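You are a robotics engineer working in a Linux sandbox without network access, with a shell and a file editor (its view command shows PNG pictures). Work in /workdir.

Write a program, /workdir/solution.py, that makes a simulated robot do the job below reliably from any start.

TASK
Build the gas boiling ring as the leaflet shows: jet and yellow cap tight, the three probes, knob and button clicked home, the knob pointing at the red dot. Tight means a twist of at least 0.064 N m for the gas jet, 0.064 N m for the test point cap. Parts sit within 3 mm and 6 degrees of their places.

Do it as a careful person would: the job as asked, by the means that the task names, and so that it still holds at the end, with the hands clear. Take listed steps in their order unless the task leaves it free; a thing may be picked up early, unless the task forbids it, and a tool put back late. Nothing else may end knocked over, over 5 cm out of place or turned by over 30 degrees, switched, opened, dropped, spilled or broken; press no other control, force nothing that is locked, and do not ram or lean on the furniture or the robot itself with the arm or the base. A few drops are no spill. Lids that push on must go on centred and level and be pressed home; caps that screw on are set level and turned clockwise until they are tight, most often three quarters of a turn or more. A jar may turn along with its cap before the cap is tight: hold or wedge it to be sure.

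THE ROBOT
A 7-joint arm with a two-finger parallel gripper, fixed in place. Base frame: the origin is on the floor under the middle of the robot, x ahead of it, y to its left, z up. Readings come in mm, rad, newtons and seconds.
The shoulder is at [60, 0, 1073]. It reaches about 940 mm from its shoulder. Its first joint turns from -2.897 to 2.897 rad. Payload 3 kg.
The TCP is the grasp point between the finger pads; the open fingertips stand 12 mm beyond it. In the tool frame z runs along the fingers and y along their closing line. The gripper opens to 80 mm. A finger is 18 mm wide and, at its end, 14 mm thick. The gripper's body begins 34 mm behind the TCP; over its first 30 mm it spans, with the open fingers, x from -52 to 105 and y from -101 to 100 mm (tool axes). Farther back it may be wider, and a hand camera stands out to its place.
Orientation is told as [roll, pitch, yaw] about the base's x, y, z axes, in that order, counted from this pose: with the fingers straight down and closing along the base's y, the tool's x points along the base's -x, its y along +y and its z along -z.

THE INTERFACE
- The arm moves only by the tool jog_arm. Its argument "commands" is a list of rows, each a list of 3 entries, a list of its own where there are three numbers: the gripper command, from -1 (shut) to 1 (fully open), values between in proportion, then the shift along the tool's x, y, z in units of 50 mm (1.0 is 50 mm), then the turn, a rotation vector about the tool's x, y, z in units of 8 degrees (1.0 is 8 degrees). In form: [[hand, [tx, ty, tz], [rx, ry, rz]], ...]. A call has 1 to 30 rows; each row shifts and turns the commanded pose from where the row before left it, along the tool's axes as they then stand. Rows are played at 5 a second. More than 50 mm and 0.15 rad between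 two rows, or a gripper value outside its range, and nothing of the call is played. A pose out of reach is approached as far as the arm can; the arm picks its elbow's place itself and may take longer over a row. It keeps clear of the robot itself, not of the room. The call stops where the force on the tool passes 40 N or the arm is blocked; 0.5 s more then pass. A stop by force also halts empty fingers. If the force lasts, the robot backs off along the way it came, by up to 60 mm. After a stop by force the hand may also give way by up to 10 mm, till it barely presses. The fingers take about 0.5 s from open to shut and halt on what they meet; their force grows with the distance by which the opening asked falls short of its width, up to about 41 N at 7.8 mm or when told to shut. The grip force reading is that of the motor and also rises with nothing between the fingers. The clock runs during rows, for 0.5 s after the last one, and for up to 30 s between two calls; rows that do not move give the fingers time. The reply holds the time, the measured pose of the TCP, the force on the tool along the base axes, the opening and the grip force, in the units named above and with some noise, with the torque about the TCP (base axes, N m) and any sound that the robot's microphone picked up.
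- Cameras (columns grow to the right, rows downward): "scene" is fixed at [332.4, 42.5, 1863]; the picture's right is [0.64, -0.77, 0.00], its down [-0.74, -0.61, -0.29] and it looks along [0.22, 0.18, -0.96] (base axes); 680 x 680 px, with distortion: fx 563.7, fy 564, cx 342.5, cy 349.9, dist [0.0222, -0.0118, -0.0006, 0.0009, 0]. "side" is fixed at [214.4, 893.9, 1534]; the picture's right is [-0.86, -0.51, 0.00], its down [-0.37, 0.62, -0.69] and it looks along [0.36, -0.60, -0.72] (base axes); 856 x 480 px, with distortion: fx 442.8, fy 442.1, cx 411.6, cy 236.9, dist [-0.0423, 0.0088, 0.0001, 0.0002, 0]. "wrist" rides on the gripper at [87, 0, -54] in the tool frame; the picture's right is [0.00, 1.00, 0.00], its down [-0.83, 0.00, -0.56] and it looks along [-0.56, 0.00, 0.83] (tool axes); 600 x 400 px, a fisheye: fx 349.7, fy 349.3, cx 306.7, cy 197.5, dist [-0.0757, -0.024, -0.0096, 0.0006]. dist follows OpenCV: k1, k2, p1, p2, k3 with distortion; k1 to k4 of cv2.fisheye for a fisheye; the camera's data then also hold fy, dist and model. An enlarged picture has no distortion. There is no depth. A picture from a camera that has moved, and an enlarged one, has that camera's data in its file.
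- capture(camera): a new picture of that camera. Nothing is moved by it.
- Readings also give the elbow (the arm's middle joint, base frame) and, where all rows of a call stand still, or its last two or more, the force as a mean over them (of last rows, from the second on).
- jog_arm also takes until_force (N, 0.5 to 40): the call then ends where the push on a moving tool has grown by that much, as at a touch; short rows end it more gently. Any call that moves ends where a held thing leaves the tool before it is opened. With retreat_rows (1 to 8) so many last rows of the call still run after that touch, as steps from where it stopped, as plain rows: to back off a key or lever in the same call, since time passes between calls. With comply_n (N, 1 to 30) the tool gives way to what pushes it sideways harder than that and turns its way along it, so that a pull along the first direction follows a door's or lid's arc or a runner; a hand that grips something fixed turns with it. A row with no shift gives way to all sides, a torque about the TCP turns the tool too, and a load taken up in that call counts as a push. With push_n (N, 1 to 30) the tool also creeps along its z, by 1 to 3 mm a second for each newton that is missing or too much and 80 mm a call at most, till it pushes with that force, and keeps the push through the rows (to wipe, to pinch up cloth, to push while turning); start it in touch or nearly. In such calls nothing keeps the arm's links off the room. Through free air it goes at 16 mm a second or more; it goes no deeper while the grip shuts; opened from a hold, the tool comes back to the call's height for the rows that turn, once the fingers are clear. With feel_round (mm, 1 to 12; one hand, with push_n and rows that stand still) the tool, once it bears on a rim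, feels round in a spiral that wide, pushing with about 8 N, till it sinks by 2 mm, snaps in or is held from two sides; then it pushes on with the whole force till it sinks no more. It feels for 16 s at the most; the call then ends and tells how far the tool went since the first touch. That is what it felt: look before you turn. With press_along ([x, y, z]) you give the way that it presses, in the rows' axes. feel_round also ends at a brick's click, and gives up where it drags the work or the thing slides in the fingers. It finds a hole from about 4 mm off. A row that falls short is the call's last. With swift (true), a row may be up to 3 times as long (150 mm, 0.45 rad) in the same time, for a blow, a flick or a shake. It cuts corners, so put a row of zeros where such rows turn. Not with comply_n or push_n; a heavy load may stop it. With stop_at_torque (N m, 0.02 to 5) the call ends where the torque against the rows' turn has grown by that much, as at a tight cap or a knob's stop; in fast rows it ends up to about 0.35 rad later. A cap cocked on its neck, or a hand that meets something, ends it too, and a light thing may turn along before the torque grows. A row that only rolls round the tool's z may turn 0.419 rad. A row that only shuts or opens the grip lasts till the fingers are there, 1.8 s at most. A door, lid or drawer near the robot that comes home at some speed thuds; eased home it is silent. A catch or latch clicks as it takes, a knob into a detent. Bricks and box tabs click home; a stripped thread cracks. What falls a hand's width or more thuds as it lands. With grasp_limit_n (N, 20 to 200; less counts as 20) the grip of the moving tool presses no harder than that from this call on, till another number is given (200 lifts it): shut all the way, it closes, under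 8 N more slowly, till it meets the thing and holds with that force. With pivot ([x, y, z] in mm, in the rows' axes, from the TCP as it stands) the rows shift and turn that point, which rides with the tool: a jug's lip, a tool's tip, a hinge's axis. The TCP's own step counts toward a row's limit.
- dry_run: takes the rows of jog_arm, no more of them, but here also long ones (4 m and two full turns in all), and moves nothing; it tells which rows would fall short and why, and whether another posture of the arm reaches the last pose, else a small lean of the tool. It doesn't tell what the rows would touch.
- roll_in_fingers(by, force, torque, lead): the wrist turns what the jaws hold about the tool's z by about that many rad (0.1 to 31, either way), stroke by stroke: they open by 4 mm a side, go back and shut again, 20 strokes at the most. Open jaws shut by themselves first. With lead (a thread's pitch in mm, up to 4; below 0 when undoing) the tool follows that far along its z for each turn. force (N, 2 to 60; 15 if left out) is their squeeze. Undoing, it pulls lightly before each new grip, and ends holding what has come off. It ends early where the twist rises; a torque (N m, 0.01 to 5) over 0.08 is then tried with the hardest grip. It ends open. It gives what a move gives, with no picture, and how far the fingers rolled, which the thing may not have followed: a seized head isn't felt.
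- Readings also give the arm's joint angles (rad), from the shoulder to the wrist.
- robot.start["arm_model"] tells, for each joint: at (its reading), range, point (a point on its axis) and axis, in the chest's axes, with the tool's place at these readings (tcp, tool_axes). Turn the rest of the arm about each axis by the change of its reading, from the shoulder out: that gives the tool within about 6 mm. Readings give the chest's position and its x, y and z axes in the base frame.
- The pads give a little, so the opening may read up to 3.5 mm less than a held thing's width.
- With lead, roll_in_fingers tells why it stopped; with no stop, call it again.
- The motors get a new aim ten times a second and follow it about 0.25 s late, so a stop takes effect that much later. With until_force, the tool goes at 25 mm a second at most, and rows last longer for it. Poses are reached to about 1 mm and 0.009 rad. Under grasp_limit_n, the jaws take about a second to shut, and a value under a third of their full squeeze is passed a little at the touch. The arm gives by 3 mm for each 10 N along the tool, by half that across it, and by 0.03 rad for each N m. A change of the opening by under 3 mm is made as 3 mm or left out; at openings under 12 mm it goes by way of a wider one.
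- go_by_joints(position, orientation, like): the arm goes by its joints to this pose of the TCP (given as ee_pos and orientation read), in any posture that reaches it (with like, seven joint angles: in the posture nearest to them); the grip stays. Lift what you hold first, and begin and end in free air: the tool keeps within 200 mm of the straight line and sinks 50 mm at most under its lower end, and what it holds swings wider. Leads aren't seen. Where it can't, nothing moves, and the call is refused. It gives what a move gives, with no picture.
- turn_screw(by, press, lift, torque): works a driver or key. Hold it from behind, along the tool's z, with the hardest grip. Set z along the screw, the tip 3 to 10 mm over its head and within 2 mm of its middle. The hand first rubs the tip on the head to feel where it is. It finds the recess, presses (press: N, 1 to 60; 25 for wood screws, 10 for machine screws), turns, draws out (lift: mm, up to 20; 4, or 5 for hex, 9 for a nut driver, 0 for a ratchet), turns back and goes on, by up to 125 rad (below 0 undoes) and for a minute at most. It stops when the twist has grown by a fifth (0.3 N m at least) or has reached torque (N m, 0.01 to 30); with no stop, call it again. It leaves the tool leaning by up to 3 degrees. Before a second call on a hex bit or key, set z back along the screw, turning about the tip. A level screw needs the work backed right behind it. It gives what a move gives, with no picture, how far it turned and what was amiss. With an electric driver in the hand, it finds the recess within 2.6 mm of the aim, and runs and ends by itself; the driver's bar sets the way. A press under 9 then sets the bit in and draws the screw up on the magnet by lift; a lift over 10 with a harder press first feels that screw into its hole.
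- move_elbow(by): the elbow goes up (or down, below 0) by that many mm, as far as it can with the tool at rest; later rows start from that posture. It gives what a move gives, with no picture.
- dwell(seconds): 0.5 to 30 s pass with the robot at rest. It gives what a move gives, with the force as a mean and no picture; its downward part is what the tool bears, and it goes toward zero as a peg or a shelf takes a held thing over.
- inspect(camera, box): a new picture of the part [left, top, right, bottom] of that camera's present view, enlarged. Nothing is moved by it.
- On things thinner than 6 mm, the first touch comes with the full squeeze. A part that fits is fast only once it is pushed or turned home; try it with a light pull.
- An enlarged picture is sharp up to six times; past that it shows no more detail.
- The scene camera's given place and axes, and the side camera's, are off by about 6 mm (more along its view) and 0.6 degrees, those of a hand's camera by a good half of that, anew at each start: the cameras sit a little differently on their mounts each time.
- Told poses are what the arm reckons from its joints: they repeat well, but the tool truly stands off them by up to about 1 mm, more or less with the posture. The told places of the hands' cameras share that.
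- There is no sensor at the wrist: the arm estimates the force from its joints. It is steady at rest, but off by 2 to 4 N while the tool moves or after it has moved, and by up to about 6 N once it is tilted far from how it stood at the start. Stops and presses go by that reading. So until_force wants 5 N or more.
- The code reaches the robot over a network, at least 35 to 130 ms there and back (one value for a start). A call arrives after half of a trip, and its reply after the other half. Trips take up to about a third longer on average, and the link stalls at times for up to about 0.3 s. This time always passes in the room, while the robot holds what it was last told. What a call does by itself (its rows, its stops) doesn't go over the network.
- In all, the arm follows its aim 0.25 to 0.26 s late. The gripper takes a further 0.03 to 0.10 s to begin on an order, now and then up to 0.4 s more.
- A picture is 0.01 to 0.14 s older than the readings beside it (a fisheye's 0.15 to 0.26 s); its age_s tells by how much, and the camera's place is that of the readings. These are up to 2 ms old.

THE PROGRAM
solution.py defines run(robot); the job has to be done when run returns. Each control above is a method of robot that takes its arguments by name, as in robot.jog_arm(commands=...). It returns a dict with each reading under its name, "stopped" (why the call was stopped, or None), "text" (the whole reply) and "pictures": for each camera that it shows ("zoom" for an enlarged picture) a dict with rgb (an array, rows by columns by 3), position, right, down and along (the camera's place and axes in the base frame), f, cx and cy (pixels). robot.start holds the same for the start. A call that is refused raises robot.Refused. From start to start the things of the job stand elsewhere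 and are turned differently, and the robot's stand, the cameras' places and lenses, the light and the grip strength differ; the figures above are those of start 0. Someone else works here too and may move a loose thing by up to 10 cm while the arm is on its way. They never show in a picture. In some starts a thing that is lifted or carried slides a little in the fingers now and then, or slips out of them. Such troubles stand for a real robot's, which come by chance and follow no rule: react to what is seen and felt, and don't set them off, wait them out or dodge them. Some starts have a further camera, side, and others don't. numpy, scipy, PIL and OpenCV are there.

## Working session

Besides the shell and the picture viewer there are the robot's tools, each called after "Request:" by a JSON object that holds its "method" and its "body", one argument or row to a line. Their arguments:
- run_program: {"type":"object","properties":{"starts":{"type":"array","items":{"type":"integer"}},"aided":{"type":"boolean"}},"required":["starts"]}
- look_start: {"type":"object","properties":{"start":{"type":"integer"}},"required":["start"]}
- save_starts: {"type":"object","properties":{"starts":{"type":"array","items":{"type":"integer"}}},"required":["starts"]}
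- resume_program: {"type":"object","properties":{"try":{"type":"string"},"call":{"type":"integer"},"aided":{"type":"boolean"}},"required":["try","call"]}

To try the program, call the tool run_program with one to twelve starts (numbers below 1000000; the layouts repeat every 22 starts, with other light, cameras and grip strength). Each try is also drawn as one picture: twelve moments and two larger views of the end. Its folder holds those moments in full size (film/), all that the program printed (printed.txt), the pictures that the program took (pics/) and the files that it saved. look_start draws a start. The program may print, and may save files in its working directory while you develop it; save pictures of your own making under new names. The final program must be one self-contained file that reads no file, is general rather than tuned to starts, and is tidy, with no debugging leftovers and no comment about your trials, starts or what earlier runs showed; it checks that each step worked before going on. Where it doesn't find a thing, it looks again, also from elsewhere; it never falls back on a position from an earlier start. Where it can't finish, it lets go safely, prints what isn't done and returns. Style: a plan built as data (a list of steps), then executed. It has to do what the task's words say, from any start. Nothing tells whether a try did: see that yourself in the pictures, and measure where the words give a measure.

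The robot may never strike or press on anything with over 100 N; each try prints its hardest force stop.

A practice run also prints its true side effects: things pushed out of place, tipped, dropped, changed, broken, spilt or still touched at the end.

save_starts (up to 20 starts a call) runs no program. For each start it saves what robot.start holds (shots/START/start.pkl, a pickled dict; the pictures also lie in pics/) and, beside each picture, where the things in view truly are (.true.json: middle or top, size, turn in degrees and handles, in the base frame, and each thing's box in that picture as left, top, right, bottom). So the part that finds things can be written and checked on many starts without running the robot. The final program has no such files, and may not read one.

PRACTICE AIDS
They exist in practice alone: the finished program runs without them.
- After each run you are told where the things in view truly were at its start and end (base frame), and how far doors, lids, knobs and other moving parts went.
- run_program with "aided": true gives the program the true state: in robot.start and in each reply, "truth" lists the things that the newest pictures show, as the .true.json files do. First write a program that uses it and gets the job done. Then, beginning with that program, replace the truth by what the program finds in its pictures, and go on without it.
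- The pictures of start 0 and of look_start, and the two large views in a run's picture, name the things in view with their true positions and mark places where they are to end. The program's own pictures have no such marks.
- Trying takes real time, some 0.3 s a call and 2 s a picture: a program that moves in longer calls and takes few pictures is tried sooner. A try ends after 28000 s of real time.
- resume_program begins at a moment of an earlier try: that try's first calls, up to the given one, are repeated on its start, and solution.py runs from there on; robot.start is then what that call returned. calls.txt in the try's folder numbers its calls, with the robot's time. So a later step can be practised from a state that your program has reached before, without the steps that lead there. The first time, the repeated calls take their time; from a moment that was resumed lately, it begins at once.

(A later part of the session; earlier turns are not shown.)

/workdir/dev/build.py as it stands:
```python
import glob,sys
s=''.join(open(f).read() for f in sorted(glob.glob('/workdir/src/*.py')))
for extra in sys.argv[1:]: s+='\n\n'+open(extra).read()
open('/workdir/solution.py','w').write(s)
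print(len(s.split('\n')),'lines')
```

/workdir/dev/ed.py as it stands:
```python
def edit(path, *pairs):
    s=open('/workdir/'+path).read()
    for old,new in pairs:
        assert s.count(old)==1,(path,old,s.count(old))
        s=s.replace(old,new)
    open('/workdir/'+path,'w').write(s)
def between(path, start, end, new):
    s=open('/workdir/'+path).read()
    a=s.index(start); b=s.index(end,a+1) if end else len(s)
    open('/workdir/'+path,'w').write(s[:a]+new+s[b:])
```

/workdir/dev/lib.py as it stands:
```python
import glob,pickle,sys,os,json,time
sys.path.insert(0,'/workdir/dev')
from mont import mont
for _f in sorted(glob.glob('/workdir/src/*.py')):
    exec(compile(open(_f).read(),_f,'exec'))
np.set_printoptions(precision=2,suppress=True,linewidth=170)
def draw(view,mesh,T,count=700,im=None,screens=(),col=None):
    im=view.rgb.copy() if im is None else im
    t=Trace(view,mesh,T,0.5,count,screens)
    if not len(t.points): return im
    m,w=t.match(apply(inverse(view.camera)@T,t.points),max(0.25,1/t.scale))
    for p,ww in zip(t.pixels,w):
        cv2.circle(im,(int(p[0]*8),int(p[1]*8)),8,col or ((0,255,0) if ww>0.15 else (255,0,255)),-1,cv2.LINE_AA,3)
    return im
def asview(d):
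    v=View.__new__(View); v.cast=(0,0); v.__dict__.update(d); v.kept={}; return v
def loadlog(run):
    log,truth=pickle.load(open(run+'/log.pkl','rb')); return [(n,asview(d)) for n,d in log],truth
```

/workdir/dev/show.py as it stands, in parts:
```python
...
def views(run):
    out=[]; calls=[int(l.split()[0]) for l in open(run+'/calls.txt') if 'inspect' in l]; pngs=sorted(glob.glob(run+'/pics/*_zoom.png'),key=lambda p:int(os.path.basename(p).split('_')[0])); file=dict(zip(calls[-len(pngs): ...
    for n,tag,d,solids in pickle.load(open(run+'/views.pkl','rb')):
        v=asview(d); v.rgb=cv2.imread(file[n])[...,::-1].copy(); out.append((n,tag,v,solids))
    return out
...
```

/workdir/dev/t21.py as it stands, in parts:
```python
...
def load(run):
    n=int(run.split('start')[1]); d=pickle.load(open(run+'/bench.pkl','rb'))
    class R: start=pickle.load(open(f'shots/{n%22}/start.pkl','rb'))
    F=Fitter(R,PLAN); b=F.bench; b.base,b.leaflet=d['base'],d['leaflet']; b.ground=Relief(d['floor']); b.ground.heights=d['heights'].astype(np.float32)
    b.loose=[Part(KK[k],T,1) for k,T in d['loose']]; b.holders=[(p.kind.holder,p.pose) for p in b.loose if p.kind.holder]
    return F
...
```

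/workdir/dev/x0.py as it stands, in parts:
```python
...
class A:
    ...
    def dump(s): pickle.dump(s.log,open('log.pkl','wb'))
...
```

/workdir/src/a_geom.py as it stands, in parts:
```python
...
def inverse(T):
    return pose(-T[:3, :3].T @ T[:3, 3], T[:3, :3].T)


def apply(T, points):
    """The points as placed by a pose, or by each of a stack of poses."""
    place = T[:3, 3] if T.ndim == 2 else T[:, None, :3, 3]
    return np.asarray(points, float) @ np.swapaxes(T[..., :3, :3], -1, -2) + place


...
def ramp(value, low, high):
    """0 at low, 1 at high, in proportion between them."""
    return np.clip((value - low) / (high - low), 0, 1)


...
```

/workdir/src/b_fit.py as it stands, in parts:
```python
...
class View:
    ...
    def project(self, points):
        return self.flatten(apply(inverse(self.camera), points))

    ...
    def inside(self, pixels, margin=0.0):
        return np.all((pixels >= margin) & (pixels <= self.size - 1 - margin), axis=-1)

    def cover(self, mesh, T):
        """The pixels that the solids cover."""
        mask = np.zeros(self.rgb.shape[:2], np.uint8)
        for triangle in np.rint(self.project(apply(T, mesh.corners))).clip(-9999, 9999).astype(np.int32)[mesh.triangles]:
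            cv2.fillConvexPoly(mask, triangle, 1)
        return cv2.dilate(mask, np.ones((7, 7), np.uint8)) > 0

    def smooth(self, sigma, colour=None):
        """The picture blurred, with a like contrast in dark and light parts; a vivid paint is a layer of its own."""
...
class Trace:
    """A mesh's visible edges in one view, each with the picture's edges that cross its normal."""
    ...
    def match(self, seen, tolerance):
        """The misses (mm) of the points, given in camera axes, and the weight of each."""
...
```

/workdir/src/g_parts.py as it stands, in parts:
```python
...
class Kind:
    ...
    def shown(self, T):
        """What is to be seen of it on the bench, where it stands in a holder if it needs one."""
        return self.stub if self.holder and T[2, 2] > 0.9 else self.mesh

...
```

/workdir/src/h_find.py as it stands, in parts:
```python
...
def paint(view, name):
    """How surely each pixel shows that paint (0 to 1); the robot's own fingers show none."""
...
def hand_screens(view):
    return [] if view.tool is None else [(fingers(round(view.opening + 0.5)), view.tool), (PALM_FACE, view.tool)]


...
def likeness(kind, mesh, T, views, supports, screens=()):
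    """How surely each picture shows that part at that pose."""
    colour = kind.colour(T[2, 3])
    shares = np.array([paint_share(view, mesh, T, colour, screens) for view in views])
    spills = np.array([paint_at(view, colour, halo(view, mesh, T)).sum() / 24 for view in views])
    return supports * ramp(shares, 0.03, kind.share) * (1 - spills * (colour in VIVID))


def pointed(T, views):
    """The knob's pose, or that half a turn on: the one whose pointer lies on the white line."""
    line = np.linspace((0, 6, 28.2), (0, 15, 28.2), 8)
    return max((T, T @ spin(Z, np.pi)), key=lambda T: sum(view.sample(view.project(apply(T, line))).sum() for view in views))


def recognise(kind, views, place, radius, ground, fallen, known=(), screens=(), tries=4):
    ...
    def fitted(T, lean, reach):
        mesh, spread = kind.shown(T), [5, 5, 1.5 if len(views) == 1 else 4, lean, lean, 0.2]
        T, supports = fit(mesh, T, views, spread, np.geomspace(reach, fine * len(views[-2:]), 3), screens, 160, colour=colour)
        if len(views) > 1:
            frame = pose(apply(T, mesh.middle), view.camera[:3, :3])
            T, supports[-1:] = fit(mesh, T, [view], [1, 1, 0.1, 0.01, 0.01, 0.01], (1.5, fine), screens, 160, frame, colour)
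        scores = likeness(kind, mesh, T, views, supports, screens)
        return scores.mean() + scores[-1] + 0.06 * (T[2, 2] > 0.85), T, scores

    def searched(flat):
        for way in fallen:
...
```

View /workdir/v/a.png

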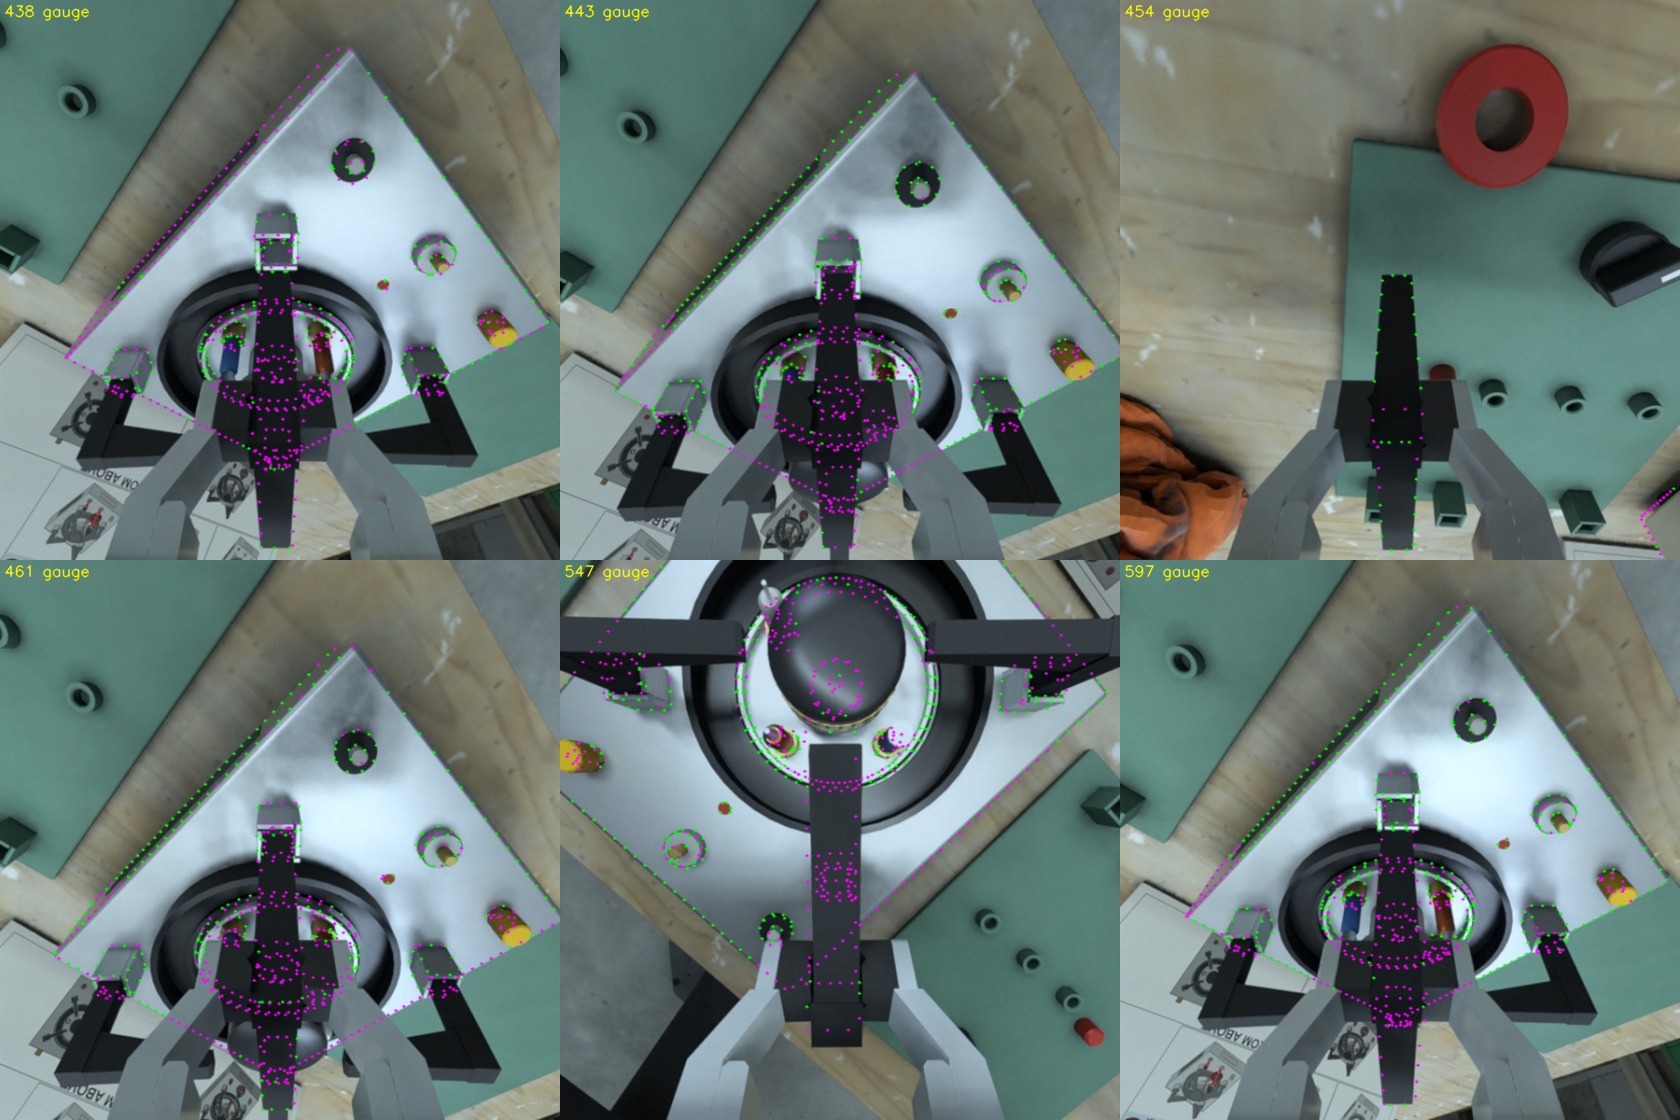

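```bash
cd /workdir && grep -v "base 0\." runs/029_start9/trace.txt | awk '/STEP test point/,/STEP pilot/' | grep -B7 -A3 HITCH | cut -c1-160; echo ......; grep -v "base 0\." runs/029_start9/trace.txt | awk '/STEP burner cap/,/STEP pan rest 3/' | grep -v " seat \| lower -\?0\." | cut -c1-160 | head -70
```

```text
[158] STEP test point cap True clock 500 real 618
[160]   refine igniter True 0.56 at [565.  -13.6 775.1] tilt 1 err [-1.   0.4  1.1] truetilt 0
[160]   plan cost 0.4 at [ 0.  0. 33.] hold lean 0 tool x [-0.7  0.7  0. ] z [-0.  0. -1.]
[164]   refine igniter True 0.53 at [565.3 -13.  774.8] tilt 1 err [-0.7  1.   0.8] truetilt 0
[164]   plan cost 0.6 at [-0.  0. 33.] hold lean 0 tool x [-0.8  0.6  0. ] z [-0.  0. -1.]
[168]     jog_arm {'until_force': 7.0} [565.6, -13.0, 790.8] F [-2.3, 1.5, -0.5] w 28.3 ['stopped in row 4: touch']
[168]   lower 9.5 [0.2 0. ] F [-2.3, 1.5, -0.5]
[168] HITCH the fingers met something 10 mm over the igniter
[170]   RECOVERED False
[170]   REVIEWED ['igniter', 'thermocouple', 'pilot burner']
[172]   refine igniter True 0.56 at [564.8 -14.  775. ] tilt 1 err [-1.2 -0.   1. ] truetilt 0
--
[232] STEP thermocouple True clock 629 real 750
[234]   refine pilot burner True 0.60 at [570.6  41.1 773.3] tilt 1 err [-0.4  0.1  0.3] truetilt 0
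[234]   plan cost 0.4 at [ 0.  0. 33.] hold lean 0 tool x [-0.2 -1.   0. ] z [-0. -0. -1.]
[237]   refine pilot burner True 0.57 at [570.   40.4 774.1] tilt 0 err [-1.  -0.6  1.1] truetilt 0
[237]   plan cost 0.6 at [ 0.  0. 33.] hold lean 0 tool x [-0. -1.  0.] z [ 0. -0. -1.]
[241]     jog_arm {'until_force': 7.0} [570.4, 40.4, 790.9] F [-3.1, 2.5, 2.5] w 28.3 ['stopped in row 4: touch']
[241]   lower 8.8 [ 0.4 -0. ] F [-3.1, 2.5, 2.5]
[241] HITCH the fingers met something 9 mm over the pilot burner
[243]   RECOVERED False
[243]   REVIEWED ['pilot burner', 'spill ring', 'burner body']
[245]   refine pilot burner True 0.61 at [570.2  41.1 773.4] tilt 0 err [-0.8  0.1  0.4] truetilt 0
......
[382] STEP burner cap True clock 872 real 1000
[384]   refine pan rest True 0.24 at [336.4 -90.5 779.9] tilt 0 err [-315.6   52.5   -7.1] truetilt 2
[384]   plan cost 1.9 at [ 0.  0. 73.] hold lean 15 tool x [0.  1.  0.3] z [ 0.   0.3 -1. ]
[388]   refine pan rest True 0.52 at [328.6 -81.4 774.9] tilt 83 err [-323.4   61.6  -12.1] truetilt 2
[388]   plan cost 4.4 at [ 0.  0. 73.] hold lean 25 tool x [-0.  -0.5 -0.8] z [-0.   0.8 -0.5]
[392]   refine pan rest True 0.45 at [320.7 -82.9 762.8] tilt 64 err [-331.3   60.1  -24.2] truetilt 2
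[392]   plan cost 3.9 at [ 0.  0. 73.] hold lean 0 tool x [ 0.  -0.4  0.9] z [-0.  -0.9 -0.4]
[394]     move_elbow {} [321.2, -28.0, 837.4] F [-3.3, -1.2, 1.2] w 30.1 []
[396]   refine pan rest True 0.23 at [321.3 -81.7 780.2] tilt 0 err [-330.7   61.3   -6.8] truetilt 2
[396]   plan cost 4.8 at [ 0.  0. 73.] hold lean 25 tool x [ 0.  -0.9  0.4] z [-0.  -0.4 -0.9]
[399]     move_elbow {} [322.3, -29.6, 864.5] F [-3.5, 0.9, 0.3] w 30.1 []
[401]   refine pan rest True 0.32 at [322.  -74.8 776.2] tilt 83 err [-336.     9.2  -10.8] truetilt 2
[403]     move_elbow {} [321.5, -48.3, 837.6] F [-3.3, 2.9, 2.1] w 30.1 []
[408] HITCH the fingers shut on 0.0 mm, not on the pan rest
[410]   RECOVERED False
[412]     move_elbow {} [516.2, 242.5, 1030.2] F [-1.2, 0.9, -0.6] w 9.9 []
[414]   REVIEWED ['pan rest 1', 'pan rest 2', 'pan rest 3']
[416]   refine pan rest True 0.34 at [318.9 -88.  747.9] tilt 47 err [-333.1   55.   -39.1] truetilt 2
[416]   plan cost 7.2 at [ 0.  0. 70.] hold lean 55 tool x [-0.9  0.5  0.1] z [-0.1  0.1 -1. ]
[418]     move_elbow {} [325.9, -91.6, 848.2] F [-1.4, 1.3, -1.1] w 9.9 []
[420]   refine pan rest False 0.34 at [318.9 -88.  747.9] tilt 47 err [-333.1   55.   -39.1] truetilt 2
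[422]   refine pan rest True 0.39 at [304.1 -59.4 754.2] tilt 43 err [-353.9   24.6  -32.8] truetilt 2
[422]   plan cost 11.7 at [ 0. 10. 44.] hold lean 35 tool x [-1.   0.3 -0. ] z [-0.1 -0.4 -0.9]
[424]     move_elbow {} [307.1, -67.7, 827.6] F [-3.0, 1.7, -0.4] w 29.9 []
[426]   refine pan rest False 0.39 at [304.1 -59.4 754.2] tilt 43 err [-353.9   24.6  -32.8] truetilt 2
[428]     move_elbow {} [372.6, -59.3, 879.4] F [-2.1, 2.0, 1.2] w 29.9 []
[429]   refine pan rest True 0.33 at [295.4 -57.4 757.1] tilt 93 err [-362.6   26.6  -29.9] truetilt 2
[429]   plan cost 8.4 at [ 0.  -8.5 41. ] hold lean 35 tool x [-0.5  0.2  0.8] z [-0.8 -0.1 -0.5]
[431]     move_elbow {} [334.9, -80.6, 806.4] F [-4.7, 0.7, 0.5] w 29.9 []
[433]   refine pan rest True 0.22 at [294.1 -48.3 746. ] tilt 90 err [-363.9   35.7  -41. ] truetilt 2
[433]   plan none
[433]   STAND [-79.2 -79.2   0. ] [-0.7  0.7]
[433]   plan cost 8.0 at [-0.  10.  42.5] hold lean 40 tool x [-0.   0.6  0.8] z [ 0.   0.8 -0.6]
[435]     move_elbow {} [326.6, -85.0, 795.3] F [0.8, 0.9, -1.8] w 29.9 []
[437]   refine pan rest True 0.27 at [293.5 -41.9 744.3] tilt 90 err [-364.5   42.1  -42.7] truetilt 2
[437]   plan cost 9.2 at [ 0. 10. 44.] hold lean 45 tool x [0.  0.7 0.7] z [ 0.   0.7 -0.7]
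[439]     move_elbow {} [326.9, -46.1, 775.0] F [-1.5, 2.1, -0.2] w 29.9 []
[443]     jog_arm {'until_force': 7.0} [327.2, -46.5, 755.2] F [-1.8, 2.2, -1.2] w 29.9 ['stopped in row 4: touch']
[444] HITCH the fingers shut on 0.0 mm, not on the pan rest
[446]   RECOVERED False
[448]     move_elbow {} [497.5, 254.2, 1028.7] F [-2.5, 1.7, 1.6] w 9.9 []
[449]   REVIEWED ['pan rest 1', 'pan rest 2', 'pan rest 3']
[451]     move_elbow {} [361.9, -41.1, 869.0] F [-0.8, 0.9, 1.2] w 9.9 []
[452]   refine pan rest True 0.32 at [294.1 -44.1 744.4] tilt 90 err [-363.9   39.9  -42.6] truetilt 2
[452]   plan none
[452]   STAND [-79.2 -79.2   0. ] [-0.7  0.7]
[452]   plan cost 9.8 at [-0. 10. 41.] hold lean 60 tool x [-0.  -0.9 -0.5] z [-0.   0.5 -0.9]
[454]     move_elbow {} [328.0, -66.9, 803.2] F [-0.5, -0.6, -0.1] w 9.9 []
[456]   refine pan rest True 0.33 at [291.9 -36.3 753.2] tilt 76 err [-366.1   47.7  -33.8] truetilt 2
[456]   plan none
[456]   HALT [495.9 488.2 754.7] [-0.7  0.7  0. ]
[456]   plan cost 7.9 at [ -0. -10.  38.] hold lean 40 tool x [-0.1 -0.8  0.6] z [ 0.1 -0.6 -0.8]
[458]     move_elbow {} [320.5, -15.1, 811.7] F [-2.5, 1.5, 1.8] w 29.9 []
[460]   refine pan rest True 0.27 at [291.1 -43.4 753.3] tilt 81 err [-366.9   40.6  -33.7] truetilt 2
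[460]   plan cost 8.3 at [  0. -10.  38.] hold lean 40 tool x [-0.8  0.1  0.6] z [-0.7 -0.1 -0.8]
[462]     move_elbow {} [315.4, -71.4, 811.1] F [-1.6, 0.5, 1.8] w 29.9 []
[464]   refine pan rest False 0.27 at [291.1 -43.4 753.3] tilt 81 err [-366.9   40.6  -33.7] truetilt 2
[466]     move_elbow {} [360.7, -84.3, 871.0] F [-1.4, 1.5, 0.6] w 29.9 []
[467]   refine pan rest True 0.39 at [288.5 -61.8 748.3] tilt 47 err [-369.5   22.2  -38.7] truetilt 2
[467]   plan none
[469]     move_elbow {} [703.8, -90.8, 902.9] F [-1.3, 2.3, -0.1] w 29.9 []
[471]   refine pan rest True 0.58 at [662.4 -22.6 785.7] tilt 2 err [-1.6  1.4 -1.3] truetilt 2
[471]   plan cost 0.4 at [ 0.  0. 73.] hold lean 0 tool x [-1.   0.1 -0. ] z [ 0. -0. -1.]
[473]     move_elbow {} [692.7, -26.0, 875.2] F [-0.3, 2.5, 0.7] w 29.9 []
[475]   refine pan rest True 0.56 at [663.1 -23.2 786.5] tilt 2 err [-0.9  0.8 -0.5] truetilt 2
[475]   plan cost 0.4 at [ 0. -0. 73.] hold lean 0 tool x [-1.   0.1 -0. ] z [ 0. -0. -1.]
[477]     move_elbow {} [694.8, -26.8, 850.6] F [-1.9, 3.0, 1.1] w 29.9 []
[482]   grasp 14.0/14 skew 0.0 [-0.3 -0.4 72.9]
[484]    MOVED knob bezel [-16.  39.   0.] tilt 0 0
[484]    MOVED gas knob [-16.  26.  -1.] tilt 20 17
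```

```bash
cd /workdir && grep -v "base 0\." runs/029_start9/trace.txt | awk '/^\[471\]/,/STEP pan rest 3/' | grep -v " seat " | cut -c1-160 | head -48; grep -A22 "find_parts" runs/029_start9/trace.txt | grep -E "find_parts|pan rest" | head -30 | cut -c1-150; python dev/show.py runs/029_start9 384,388,392,416,422,452,471,475 4 400
```

```text
[471]   refine pan rest True 0.58 at [662.4 -22.6 785.7] tilt 2 err [-1.6  1.4 -1.3] truetilt 2
[471]   plan cost 0.4 at [ 0.  0. 73.] hold lean 0 tool x [-1.   0.1 -0. ] z [ 0. -0. -1.]
[473]     move_elbow {} [692.7, -26.0, 875.2] F [-0.3, 2.5, 0.7] w 29.9 []
[475]   refine pan rest True 0.56 at [663.1 -23.2 786.5] tilt 2 err [-0.9  0.8 -0.5] truetilt 2
[475]   plan cost 0.4 at [ 0. -0. 73.] hold lean 0 tool x [-1.   0.1 -0. ] z [ 0. -0. -1.]
[477]     move_elbow {} [694.8, -26.8, 850.6] F [-1.9, 3.0, 1.1] w 29.9 []
[481]   lower -0.1 [-0.1  0. ] F [-1.2, 2.4, 0.9]
[482]   grasp 14.0/14 skew 0.0 [-0.3 -0.4 72.9]
[484]    MOVED knob bezel [-16.  39.   0.] tilt 0 0
[484]    MOVED gas knob [-16.  26.  -1.] tilt 20 17
[484]    MOVED spark button [ 0. 38.  0.] tilt 0 0
[485]     move_elbow {} [424.7, 348.1, 934.0] F [0.6, 2.6, -1.6] w 14.0 []
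[486]   gauge [-0.1  0.1 -0.1] [ 0.  -0.   0.1] 0.46 0.49 n10 at [447.6 323.6 901.7] tilt 0 err [-0.4  0.6 -0.3] truetilt 1
[488]     move_elbow {} [424.8, 347.7, 923.5] F [0.9, 2.1, -0.9] w 14.0 []
[491]   lower 0.3 [-0.1  0.9] F [-0.3, 1.5, -0.6]
[492]   gauge [-0.  0. -0.] [ 0. -0. -0.] 0.48 0.51 n10 at [447.7 324.8 881.8] tilt 0 err [-0.3 -0.2 -0.2] truetilt 0
[496]     jog_arm {'until_force': 7.0} [425.5, 348.5, 883.6] F [-1.2, 0.5, -1.5] w 14.0 ['stopped in row 4: touch']
[496]   lower 2.7 [0.8 0.3] F [-1.2, 0.5, -1.5]
[496]   offered [-0.6 -1.3  0.7]
[497]    MOVED pan rest [ 1. -1. -3.] tilt 1 2
[499] STEP pan rest 1 True clock 1164 real 1289
[501]     move_elbow {} [615.3, -152.9, 904.7] F [-0.6, -1.3, 0.2] w 23.0 []
[502]   refine pan rest True 0.61 at [654.9 -90.4 786.8] tilt 2 err [-1.1  0.6 -0.2] truetilt 2
[502]   plan cost 1.2 at [ 0.  0. 73.] hold lean 0 tool x [ 1. -0.  0.] z [ 0. -0. -1.]
[504]     move_elbow {} [686.0, -90.2, 874.8] F [-1.3, 0.1, -0.4] w 23.0 []
[506]   refine pan rest True 0.54 at [655.1 -90.6 786.7] tilt 2 err [-0.9  0.4 -0.3] truetilt 2
[506]   plan cost 1.2 at [ 0. -0. 73.] hold lean 0 tool x [ 1. -0.  0.] z [ 0. -0. -1.]
[508]     move_elbow {} [687.0, -91.2, 850.5] F [-1.6, 0.8, 3.0] w 29.9 []
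[512]   lower -0.6 [-0.1  0.2] F [-0.7, 1.5, -0.5]
[513]    MOVED pan rest [ 0. -2.  0.] tilt 3 2
[513]   grasp 14.0/14 skew 0.0 [ 0.1  0.2 72.5]
[515]    MOVED knob bezel [-8.  5.  0.] tilt 0 0
[515]    MOVED gas knob [-10.  16.   0.] tilt 17 15
[515]    MOVED spark button [-5. 25.  0.] tilt 0 0
[516]     move_elbow {} [420.1, 189.0, 933.6] F [-2.7, 2.8, -1.3] w 14.0 []
[517]   gauge [29.6  0.1 -5.6] [-0.1 24.1  0. ] 0.06 0.45 n50 at [432.5 200.8 889.8] tilt 24 err [-0.5  0.8  0.8] truetilt 25
[521]   lower 0.0 [0.1 0.8] F [-0.2, 0.7, -2.8]
[522]   gauge [-0.1 -0.   0. ] [ 0.  -0.   0.1] 0.48 0.48 n10 at [445.3 213.4 882.3] tilt 0 err [-0.7  1.4  1.3] truetilt 1
[524]     jog_arm {'until_force': 7.0} [421.2, 190.7, 905.6] F [-1.1, 2.0, -1.7] w 14.0 ['stopped in row 4: touch']
[524]   lower 23.7 [0.6 0.2] F [-1.1, 2.0, -1.7]
[528]   lower 2.0 [ 0.2 -0.1] F [-2.3, 1.3, 3.2]
[528]   offered [-0.6  0.3  0. ]
[531] STEP pan rest 2 True clock 1217 real 1357
[533]   refine pan rest False 0.57 at [ 651.3 -142.2  786.4] tilt 2 err [-0.7  0.8 -0.6] truetilt 2
[535] find_parts 5s wanted 1 found 3
[535]       pan rest 0.45 at [648.4  -7.9 788. ] tilt 0 err [-1.6 -2.9  1. ] truetilt 2
[535]       pan rest 0.33 at [478.3 117.3 780.6] tilt 0 err [ 31.3 -96.7 -68.4] truetilt 2
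[535]       pan rest 0.32 at [654.4  26.6 788.4] tilt 2 err [-15.6  -9.4   1.4] truetilt 2
[27] find_parts 68s wanted 16 found 19
[27]       pan rest 0.54 at [658.7 -83.6 787.3] tilt 2 err [ 0.7 -0.6  0.3] truetilt 2
[27]       pan rest 0.54 at [ 652.2 -143.4  787.3] tilt 2 err [ 0.2 -0.4  0.3] truetilt 2
[27]       pan rest 0.51 at [661.9 -25.3 788. ] tilt 0 err [-2.1 -1.3  1. ] truetilt 2
[27]       pan rest 0.49 at [668.5  34.  787.8] tilt 0 err [-1.5 -2.   0.8] truetilt 2
[27]       pan rest 0.33 at [335.4 -92.3 780. ] tilt 0 err [-316.6   50.7   -7. ] truetilt 2
[27]       pan rest 0.32 at [547.4 397.  779.7] tilt 2 err [-122.6  361.    -7.3] truetilt 2
[29]   refine pan rest True 0.64 at [657.  -82.7 786.4] tilt 2 err [-1.   0.3 -0.6] truetilt 2
[31]   refine pan rest True 0.57 at [ 651.3 -142.2  786.4] tilt 2 err [-0.7  0.8 -0.6] truetilt 2
[535] find_parts 5s wanted 1 found 3
[535]       pan rest 0.45 at [648.4  -7.9 788. ] tilt 0 err [-1.6 -2.9  1. ] truetilt 2
[535]       pan rest 0.33 at [478.3 117.3 780.6] tilt 0 err [ 31.3 -96.7 -68.4] truetilt 2
[535]       pan rest 0.32 at [654.4  26.6 788.4] tilt 2 err [-15.6  -9.4   1.4] truetilt 2
[537]   refine pan rest True 0.56 at [649.2  -4.7 786.7] tilt 2 err [-0.8  0.3 -0.3] truetilt 2
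[539]   refine pan rest True 0.42 at [495.4 136.2 767.5] tilt 90 err [ 48.4 -77.8 -81.5] truetilt 2
[541]   refine pan rest True 0.21 at [648.5   5.5 787.9] tilt 15 err [-1.5 10.5  0.9] truetilt 2
[543]   refine pan rest True 0.58 at [649.   -3.9 786.8] tilt 2 err [-1.   1.1 -0.2] truetilt 2
[546]   refine pan rest True 0.55 at [649.2  -3.8 786.7] tilt 2 err [-0.8  1.2 -0.3] truetilt 2
[567]    MOVED pan rest [-1.  1. -1.] tilt 0 2
[709] find_parts 6s wanted 1 found 1
[709]       pan rest 0.19 at [400.4 233.4 850.6] tilt 0 err [-46.6  19.4   1.6] truetilt 2
[711]   refine pan rest True 0.39 at [383.2 217.  845.6] tilt 82 err [-63.8   3.   -3.4] truetilt 2
[713]   refine pan rest True 0.29 at [398.5 213.8 850.2] tilt 3 err [-48.5  -0.2   1.2] truetilt 2
[713]   NEIGHBOUR of pan rest is pan rest [444.8 212.6 849.6]
[715]   refine pan rest True 0.59 at [445.6 213.8 848.8] tilt 2 err [-1.4 -0.2 -0.2] truetilt 2
[715]   NEIGHBOUR of pan rest is pan rest [398.5 213.8 850.2]
[717]   refine pan rest True 0.34 at [403.7 232.1 847.4] tilt 61 err [-43.3  18.1  -1.6] truetilt 2
[721]   refine pan rest True 0.32 at [404.7 235.2 850.5] tilt 2 err [-42.3  21.2   1.5] truetilt 2
[721] HITCH no hold takes the pan rest to its seat
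[725]   seat pan rest 3 [ 1.5 -1.   2.3] [-1.1 -2.9  0.2] 0.41
```

View /workdir/v/a.png

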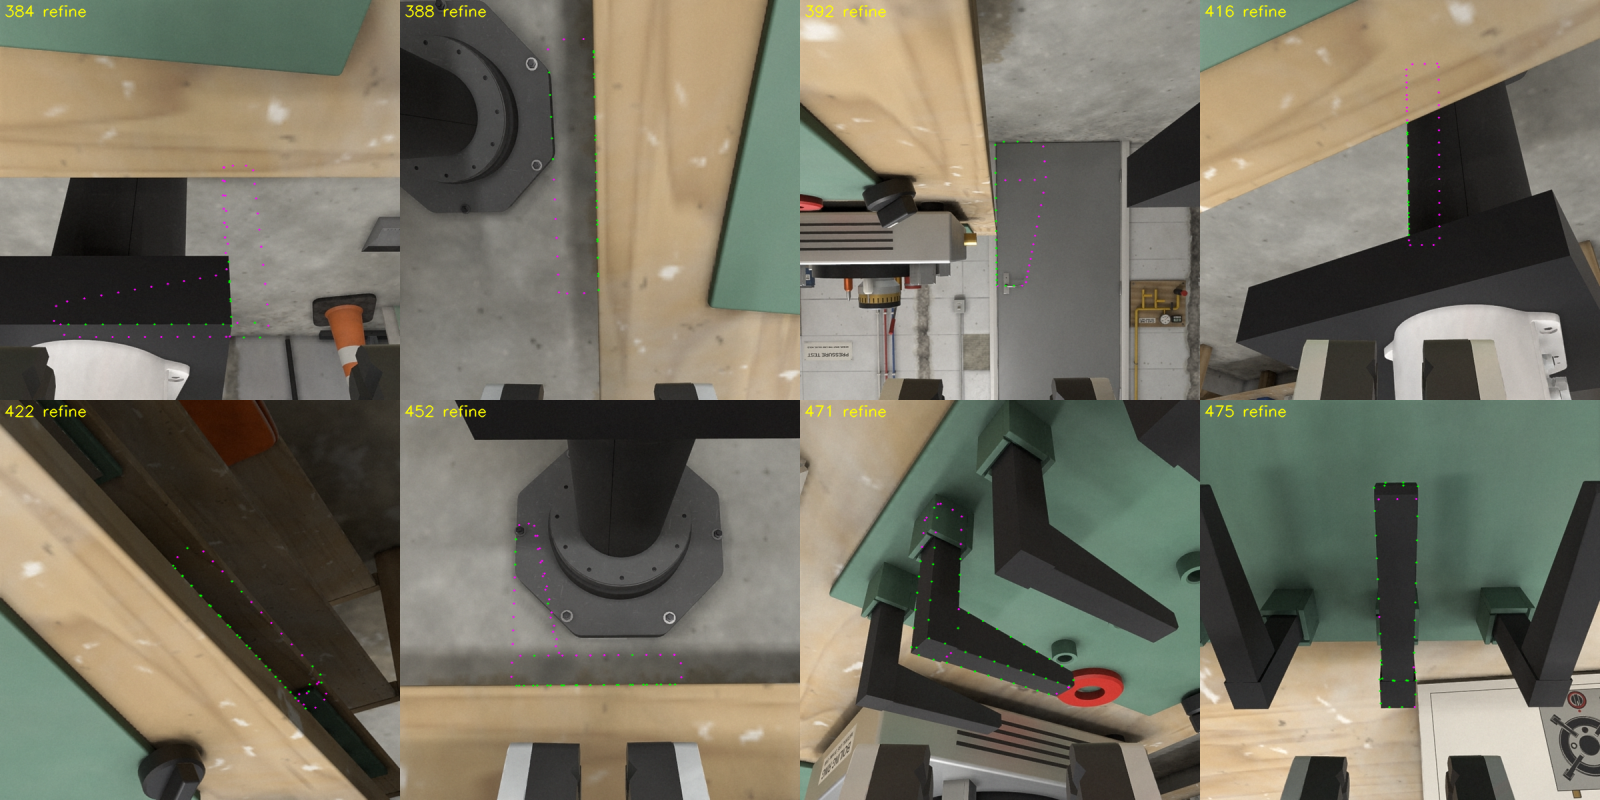

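```bash
cd /workdir && sed -n '/find_parts 68s/,/STEP gas jet/p' runs/029_start9/trace.txt | grep "refine" | head -16 | cut -c1-120; cat > dev/t25.py <<'EOF'
# dataset of recognitions with truth: features that tell ghosts from parts
from show import *
import re
KK={k.name:k for k in list(globals().values()) if isinstance(k,Kind)}
def cases(pattern):
  for run in sorted(sum((glob.glob(p) for p in pattern),[])):
    if not os.path.exists(run+'/views.pkl'): continue
    lines=open(run+'/trace.txt').read().split('\n'); R={}
    for l in lines:
        m=re.match(r'\[(\d+)\]\s+refine (.*) (True|False) (\S+) at \[(.*?)\] tilt (\d+) err \[(.*?)\] truetilt (\d+)',l)
        if m and m[3]=='True': R[int(m[1]),m[2]]=(float(m[4]),np.linalg.norm(np.array(m[7].split(),float)),abs(int(m[6])-int(m[8])),int(m[6]))
    cast=(0,0)
    for n,tag,v,solids in views(run):
        if tag=='refine' and (n,solids[0][0]) in R: yield run[5:],n,v,KK[solids[0][0]],solids[0][1],R[n,solids[0][0]]
def relief_of(view,mesh,T,colour):
    t=Trace(view,mesh,T,1,160,hand_screens(view))
    if t.rim.sum()<4: return 0,0,0
    px,nr=t.pixels[t.rim],t.normals[t.rim]; d=1+1.3*t.scale
    cover=np.zeros(view.rgb.shape[:2],np.uint8)
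    for tri in np.rint(view.project(apply(T,mesh.corners))).clip(-9999,9999).astype(np.int32)[mesh.triangles]: cv2.fillConvexPoly(cover,tri,1)
    def at(img,p): p=np.clip(np.rint(p),0,view.size-1).astype(int); return img[p[:,1],p[:,0]]
    a,b=px+d*nr,px-d*nr; ca,cb=at(cover,a),at(cover,b); ok=ca!=cb
    out=np.where((ca==0)[:,None],a,b)[ok]; ins=np.where((ca==0)[:,None],b,a)[ok]
    if ok.sum()<4: return 0,0,0
    L=cv2.GaussianBlur(view.rgb.max(axis=2).astype(np.float32),(0,0),1.0)+6
    P,B=paint(view,colour),paint(view,'bench')
    darker=ramp(at(L,out)/at(L,ins),1.15,1.5)
    w=t.match(apply(inverse(view.camera)@T,t.points),max(0.5,1/t.scale))[1][t.rim][ok]
    edge=ramp(w,0.05,0.25)
    return np.mean(at(P,ins)*np.maximum(darker,at(B,out))), np.mean(edge), np.mean(edge*at(P,ins)*np.maximum(darker,at(B,out)))
if __name__=='__main__':
    rows=[]
    for run,n,v,k,T,(s,e,dt,tilt) in cases(['runs/02[3489]_*']):
        if k.paint=='black': rows.append((k.name,e<9 and dt<25,s,*relief_of(v,k.shown(T),T,k.paint),run,n,tilt))
    pickle.dump(rows,open('/tmp/rows.pkl','wb'))
    for name in sorted({r[0] for r in rows}):
        for good in (True,False):
            A=np.array([r[2:6] for r in rows if r[0]==name and r[1]==good])
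            if len(A): print(name,good,len(A)); print(np.percentile(A,[0,5,25,50,75,95,100],axis=0).T)
EOF
python dev/t25.py
```

```text
[29]   refine pan rest True 0.64 at [657.  -82.7 786.4] tilt 2 err [-1.   0.3 -0.6] truetilt 2
[31]   refine pan rest True 0.57 at [ 651.3 -142.2  786.4] tilt 2 err [-0.7  0.8 -0.6] truetilt 2
[33]   refine pilot burner True 0.55 at [570.8  40.9 773.3] tilt 0 err [-1.2 -0.1  0.3] truetilt 0
[35]   refine pan rest True 0.61 at [663.  -22.3 786. ] tilt 2 err [-1.   1.7 -1. ] truetilt 2
[37]   refine pan rest True 0.52 at [668.7  36.2 787.2] tilt 2 err [-1.3  0.2  0.2] truetilt 2
[39]   refine thermocouple True 0.50 at [559.3 -67.9 775.3] tilt 1 err [-1.7  1.1 -0.7] truetilt 0
[41]   refine pilot burner True 0.53 at [571.   40.2 772.3] tilt 15 err [-1.  -0.8 -0.7] truetilt 0
[43]   refine pan rest True 0.53 at [ 327.1 -103.7  748. ] tilt 47 err [-324.9   39.3  -39. ] truetilt 2
[46]   refine pan rest True 0.42 at [552.2 389.7 767.5] tilt 91 err [-117.8  353.7  -19.5] truetilt 2
[49]   refine gas jet True 0.58 at [ 401.5 -208.3  747.6] tilt 90 err [-1.5 -0.3  0.6] truetilt 90
[52]   refine gas jet True 0.63 at [ 401.7 -208.6  747.7] tilt 90 err [-1.3 -0.6  0.7] truetilt 90
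[68]   refine gas jet True 0.65 at [485.2 357.2 817.6] tilt 90 err [-0.8  0.2  0.6] truetilt 90
[71]   refine gas jet True 0.63 at [484.9 356.7 818.4] tilt 89 err [-1.1 -0.3  1.4] truetilt 90
burner cap True 28
[[0.18 0.2  0.57 0.61 0.64 0.7  0.71]
 [0.35 0.56 0.72 0.82 0.89 0.94 1.  ]
 [0.45 0.5  0.87 0.93 0.96 0.99 1.  ]
 [0.27 0.39 0.68 0.72 0.83 0.91 0.98]]
burner cap False 3
[[0.29 0.29 0.31 0.33 0.34 0.34 0.34]
 [0.61 0.62 0.67 0.74 0.76 0.78 0.79]
 [0.51 0.53 0.57 0.63 0.68 0.71 0.72]
 [0.43 0.44 0.51 0.59 0.65 0.7  0.71]]
gas knob True 24
[[0.32 0.36 0.42 0.44 0.45 0.51 0.53]
 [0.66 0.71 0.76 0.84 0.88 0.96 0.99]
 [0.65 0.82 0.84 0.88 0.94 0.96 0.99]
 [0.47 0.64 0.66 0.73 0.83 0.89 0.93]]
pan rest True 175
[[0.31 0.45 0.52 0.56 0.6  0.63 0.66]
 [0.41 0.64 0.78 0.86 0.99 1.   1.  ]
 [0.65 0.8  0.86 0.91 0.96 0.99 1.  ]
 [0.38 0.57 0.72 0.81 0.93 0.99 1.  ]]
pan rest False 58
[[0.15 0.17 0.22 0.28 0.34 0.42 0.53]
 [0.02 0.04 0.11 0.25 0.43 0.65 0.68]
 [0.08 0.26 0.34 0.4  0.49 0.58 0.63]
 [0.   0.01 0.06 0.21 0.32 0.47 0.48]]
spill ring True 32
[[0.46 0.47 0.52 0.54 0.57 0.64 0.65]
 [0.69 0.73 0.81 0.84 0.87 0.9  0.96]
 [0.8  0.81 0.86 0.9  0.94 0.98 0.99]
 [0.62 0.63 0.72 0.76 0.79 0.87 0.91]]
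```

```bash
cd /workdir && cat > /tmp/e.py <<'EOF'
import sys; sys.path.insert(0,'/workdir/dev')
from ed import *
edit('src/b_fit.py',
('''    def cover(self, mesh, T):
        """The pixels that the solids cover."""''','''    def cover(self, mesh, T, margin=3):
        """The pixels that the solids cover, and so many more round them."""'''),
("return cv2.dilate(mask, np.ones((7, 7), np.uint8)) > 0","return cv2.dilate(mask, np.ones((2 * margin + 1, 2 * margin + 1), np.uint8)) > 0"))
edit('src/h_find.py',
('''def pointed(T, views):''','''def stands_out(view, mesh, T, screens):
    """How much of the solids' outline is an edge that is black within, and lighter or the bench without."""
    trace = Trace(view, mesh, T, 1, 160, [*screens, *hand_screens(view)])
    if trace.rim.sum() < 4:
        return 0.0
    edge = ramp(trace.match(apply(inverse(view.camera) @ T, trace.points), max(0.5, 1 / trace.scale))[1], 0.05, 0.25)
    covered, light = view.cover(mesh, T, 0), view.smooth(1.0).max(axis=-1)
    sides = [tuple(np.clip(np.rint(trace.pixels + way * (1 + 1.3 * trace.scale) * trace.normals), 0, view.size - 1).astype(int).T[::-1])
             for way in (1, -1)]
    shares = []
    for within, without in (sides, sides[::-1]):
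        contrast = np.maximum(ramp(light[without] / light[within], 1.07, 1.22), paint(view, 'bench')[without])
        shares += list((edge * contrast * paint(view, 'black')[within])[trace.rim & covered[within] & ~covered[without]])
    return sum(shares) / (len(shares) + 1)


def pointed(T, views):'''),
('''        scores = likeness(kind, mesh, T, views, supports, screens)
        return''','''        scores = likeness(kind, mesh, T, views, supports, screens)
        if colour == 'black':
            scores *= [ramp(stands_out(each, mesh, T, screens), 0.2, 0.6) for each in views]
        return'''))
EOF
python /tmp/e.py; cat > dev/t26.py <<'EOF'
from t25 import *
rows=[]
for run in sorted(glob.glob('runs/02[89]_*')):
    L=open(run+'/trace.txt').read().split('\n'); F=[]
    for l in L:
        m=re.match(r'\[(\d+)\]       (.*) (\S+) at \[(.*?)\] tilt (\d+) err \[(.*?)\] truetilt (\d+)',l)
        if m: F.append((m[2],np.array(m[4].split(),float),float(m[3]),np.linalg.norm(np.array(m[6].split(),float))))
    best={}
    for n,tag,v,solids in views(run):
        if tag=='tile':
            for name,T in solids:
                k=KK[name]
                if k.paint!='black': continue
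                m=apply(T,k.mesh.middle); f=[x for x in F if x[0]==name and np.linalg.norm(x[1]-m)<.3]
                if f and v.inside(v.project(m),20):
                    key=(name,*f[0][1]); s=stands_out(v,k.shown(T),T,[])
                    if s>best.get(key,(0,0,0,-1))[3]: best[key]=(name,f[0][3]<12,f[0][2],s,run[5:])
    rows+=best.values()
for name in sorted({r[0] for r in rows}):
    for good in (True,False):
        A=np.array([r[2:4] for r in rows if r[0]==name and r[1]==good])
        if len(A): print(name,good,len(A)); print(np.percentile(A,[0,5,25,50,75,95,100],axis=0).T)
EOF
python dev/t26.py
```

```text
burner cap True 8
[[0.44 0.49 0.59 0.61 0.62 0.63 0.63]
 [0.51 0.6  0.76 0.85 0.88 0.91 0.92]]
burner cap False 1
[[0.44 0.44 0.44 0.44 0.44 0.44 0.44]
 [0.13 0.13 0.13 0.13 0.13 0.13 0.13]]
gas knob True 10
[[0.42 0.42 0.46 0.48 0.53 0.55 0.55]
 [0.59 0.61 0.65 0.7  0.78 0.87 0.89]]
gas knob False 1
[[0.31 0.31 0.31 0.31 0.31 0.31 0.31]
 [0.29 0.29 0.29 0.29 0.29 0.29 0.29]]
pan rest True 34
[[0.45 0.47 0.49 0.52 0.54 0.6  0.6 ]
 [0.53 0.71 0.77 0.84 0.88 0.93 0.94]]
pan rest False 13
[[0.19 0.26 0.32 0.33 0.33 0.41 0.43]
 [0.   0.   0.03 0.32 0.4  0.44 0.47]]
spill ring True 8
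[[0.44 0.46 0.51 0.55 0.56 0.58 0.58]
 [0.62 0.67 0.78 0.82 0.84 0.88 0.9 ]]
```

```bash
cd /workdir && sed -i 's/screens), 0.2, 0.6) for each/screens), 0.25, 0.62) for each/' src/h_find.py && cat > dev/x1.py <<'EOF'
def run(robot):
    np.set_printoptions(precision=2,suppress=True)
    print(robot.start.keys())
    r=robot.dwell(seconds=0.5); print(r['ee_pos'],r['orientation'],r['joint angles'],r['elbow'])
    az=np.arctan2(r['ee_pos'][1],r['ee_pos'][0]-60)
    for goal in ([60+420*np.cos(az),420*np.sin(az),1050],):
        try:
            r=robot.go_by_joints(position=list(map(float,goal)),orientation=[0,0,float(az)],like=[float(az),-0.2,0,2.3,0,1.0,0.0])
            print(r['text'])
        except robot.Refused as e: print('refused',e)
EOF
python dev/build.py dev/x1.py; python -c "
import pickle;s=pickle.load(open('shots/10/start.pkl','rb'));print(s['arm_model']['range'],s['joint angles'],s['ee_pos'],s['orientation'])
for n in range(22): s=pickle.load(open(f'shots/{n}/start.pkl','rb'));print(n,s['joint angles'],s['ee_pos'],s['orientation'],s['pictures']['scene']['position'],s['pictures']['scene']['along'],round(s['pictures']['scene']['f']),'side' in s['pictures'])"
```

```text
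2146 lines
[[-2.86234, 2.86234], [-1.72788, 1.72788], [-2.86234, 2.86234], [0.10472, 3.03687], [-2.86234, 2.86234], [-0.57596, 3.12414], [-3.64774, 2.07694]] [1.223, -0.328, -0.19, 2.309, -0.066, 1.157, 1.072] [297.5, 383.2, 1111.9] [0.0, 0.0, 0.0]
0 [-0.375, -0.525, -0.166, 2.637, -0.098, 1.026, -0.468] [378.9, -194.7, 1051.5] [0.0, 0.0, 0.0] [ 332.4   42.5 1863. ] [ 0.2205  0.1821 -0.9582] 564 True
1 [1.147, -0.569, 0.009, 2.707, 0.007, 1.004, 1.152] [203.6, 325.0, 1039.6] [0.0, 0.002, -0.001] [ 284.7  239.2 1883.8] [ 0.1862  0.081  -0.9792] 572 True
2 [-1.241, -0.482, -0.019, 2.663, -0.01, 0.96, -1.251] [175.6, -358.7, 1031.5] [0.0, 0.0, 0.0] [ 541.9   56.6 1906.8] [-0.0028 -0.2097 -0.9778] 638 True
3 [0.187, -0.257, -0.508, 2.354, -0.145, 1.018, -0.23] [500.2, -157.2, 1057.3] [0.0, 0.0, 0.0] [ 321.9  263.2 1928.6] [ 0.1457  0.0043 -0.9893] 651 True
4 [0.166, -0.204, -0.367, 2.339, -0.087, 0.997, -0.148] [524.9, -101.3, 1051.3] [0.0, 0.0, 0.0] [ 722.5  459.4 1860.8] [-0.2516 -0.2187 -0.9428] 554 True
5 [0.991, -0.138, 0.012, 2.196, 0.002, 1.084, 1.004] [330.9, 425.4, 1083.5] [0.0, 0.0, -0.002] [ 134.7  392.5 2225.3] [ 0.2273 -0.0801 -0.9705] 802 True
6 [0.211, -0.646, 0.021, 2.581, 0.014, 1.206, 0.223] [402.4, 82.0, 1108.0] [0.0, 0.0, 0.0] [ 292.   484.  1851.5] [ 0.153  -0.1313 -0.9795] 642 True
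7 [-0.461, -0.578, -0.216, 2.676, -0.136, 1.035, -0.574] [338.7, -228.2, 1049.5] [0.0, 0.0, 0.0] [ 752.7  102.4 1818.4] [-0.1479 -0.2824 -0.9478] 607 True
8 [1.333, -0.14, 0.115, 2.175, 0.017, 1.105, 1.44] [119.1, 503.0, 1091.7] [0.0, 0.0, 0.002] [   3.1  315.1 2263.4] [ 0.2152  0.0803 -0.9733] 723 True
9 [0.473, -0.3, 0.024, 2.506, 0.007, 0.937, 0.489] [439.4, 205.0, 1031.1] [-0.002, 0.0, 0.0] [ 107.3  173.7 2220.4] [ 0.2864  0.083  -0.9545] 858 True
10 [1.223, -0.328, -0.19, 2.309, -0.066, 1.157, 1.072] [297.5, 383.2, 1111.9] [0.0, 0.0, 0.0] [ 316.4  140.1 1891.6] [ 0.1456  0.1292 -0.9809] 605 True
11 [0.473, -0.476, -1.031, 2.232, -0.436, 1.203, -0.339] [431.5, -302.5, 1098.0] [0.0, 0.0, 0.0] [ 207.   162.1 1885.8] [ 0.2931  0.0843 -0.9524] 632 True
12 [1.089, -0.283, 0.01, 2.445, 0.003, 0.977, 1.098] [261.3, 395.7, 1047.2] [0.002, -0.002, 0.0] [ 206.1   87.  2185.3] [ 0.0693  0.2995 -0.9516] 772 True
13 [0.667, -0.211, 0.016, 2.269, 0.003, 1.084, 0.679] [432.9, 303.2, 1086.0] [0.002, 0.0, 0.0] [ 340.6  251.4 1927.6] [ 0.1425 -0.0446 -0.9888] 586 True
14 [0.963, -0.052, 0.003, 2.18, 0.0, 1.014, 0.965] [357.6, 430.7, 1052.8] [0.0, 0.0, 0.002] [ 379.3  335.  1915.6] [ 0.0752 -0.0236 -0.9969] 595 True
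15 [0.304, -0.637, 0.021, 2.592, 0.014, 1.187, 0.316] [394.1, 114.1, 1101.4] [0.0, 0.002, 0.0] [ 355.7  639.6 1837.4] [ 0.1042 -0.2901 -0.9513] 618 True
16 [0.654, -0.26, 0.009, 2.513, 0.003, 0.887, 0.66] [404.1, 268.8, 1014.1] [0.0, 0.0, 0.0] [ 352.3  642.2 1902.6] [-0.0558 -0.0699 -0.996 ] 582 True
17 [0.087, -0.323, -0.52, 2.258, -0.171, 1.173, -0.344] [472.1, -216.1, 1114.3] [0.0, 0.0, 0.0] [ 173.6  281.5 1918. ] [ 0.2081 -0.133  -0.969 ] 531 True
18 [0.185, -0.279, 0.003, 2.498, 0.0, 0.923, 0.187] [488.5, 81.7, 1026.6] [0.0, 0.0, 0.0] [ 370.7 -152.1 1901.5] [ 0.1344 -0.0162 -0.9908] 627 True
19 [0.101, -0.675, 0.021, 2.58, 0.012, 1.236, 0.115] [401.9, 43.1, 1116.3] [-0.002, 0.0, 0.001] [ 308.1  511.2 1853. ] [ 0.2043 -0.2756 -0.9393] 650 True
20 [0.454, -0.679, 0.024, 2.719, 0.016, 1.1, 0.464] [356.4, 153.9, 1063.6] [0.0, 0.0, 0.0] [ 186.5  167.3 1898.4] [ 0.2698 -0.0808 -0.9595] 560 True
21 [0.55, -0.485, 0.0, 2.548, 0.0, 1.08, 0.552] [392.9, 204.1, 1074.8] [-0.002, 0.002, 0.0] [ 220.6  278.6 1891.2] [ 0.1791 -0.0823 -0.9804] 588 True
```

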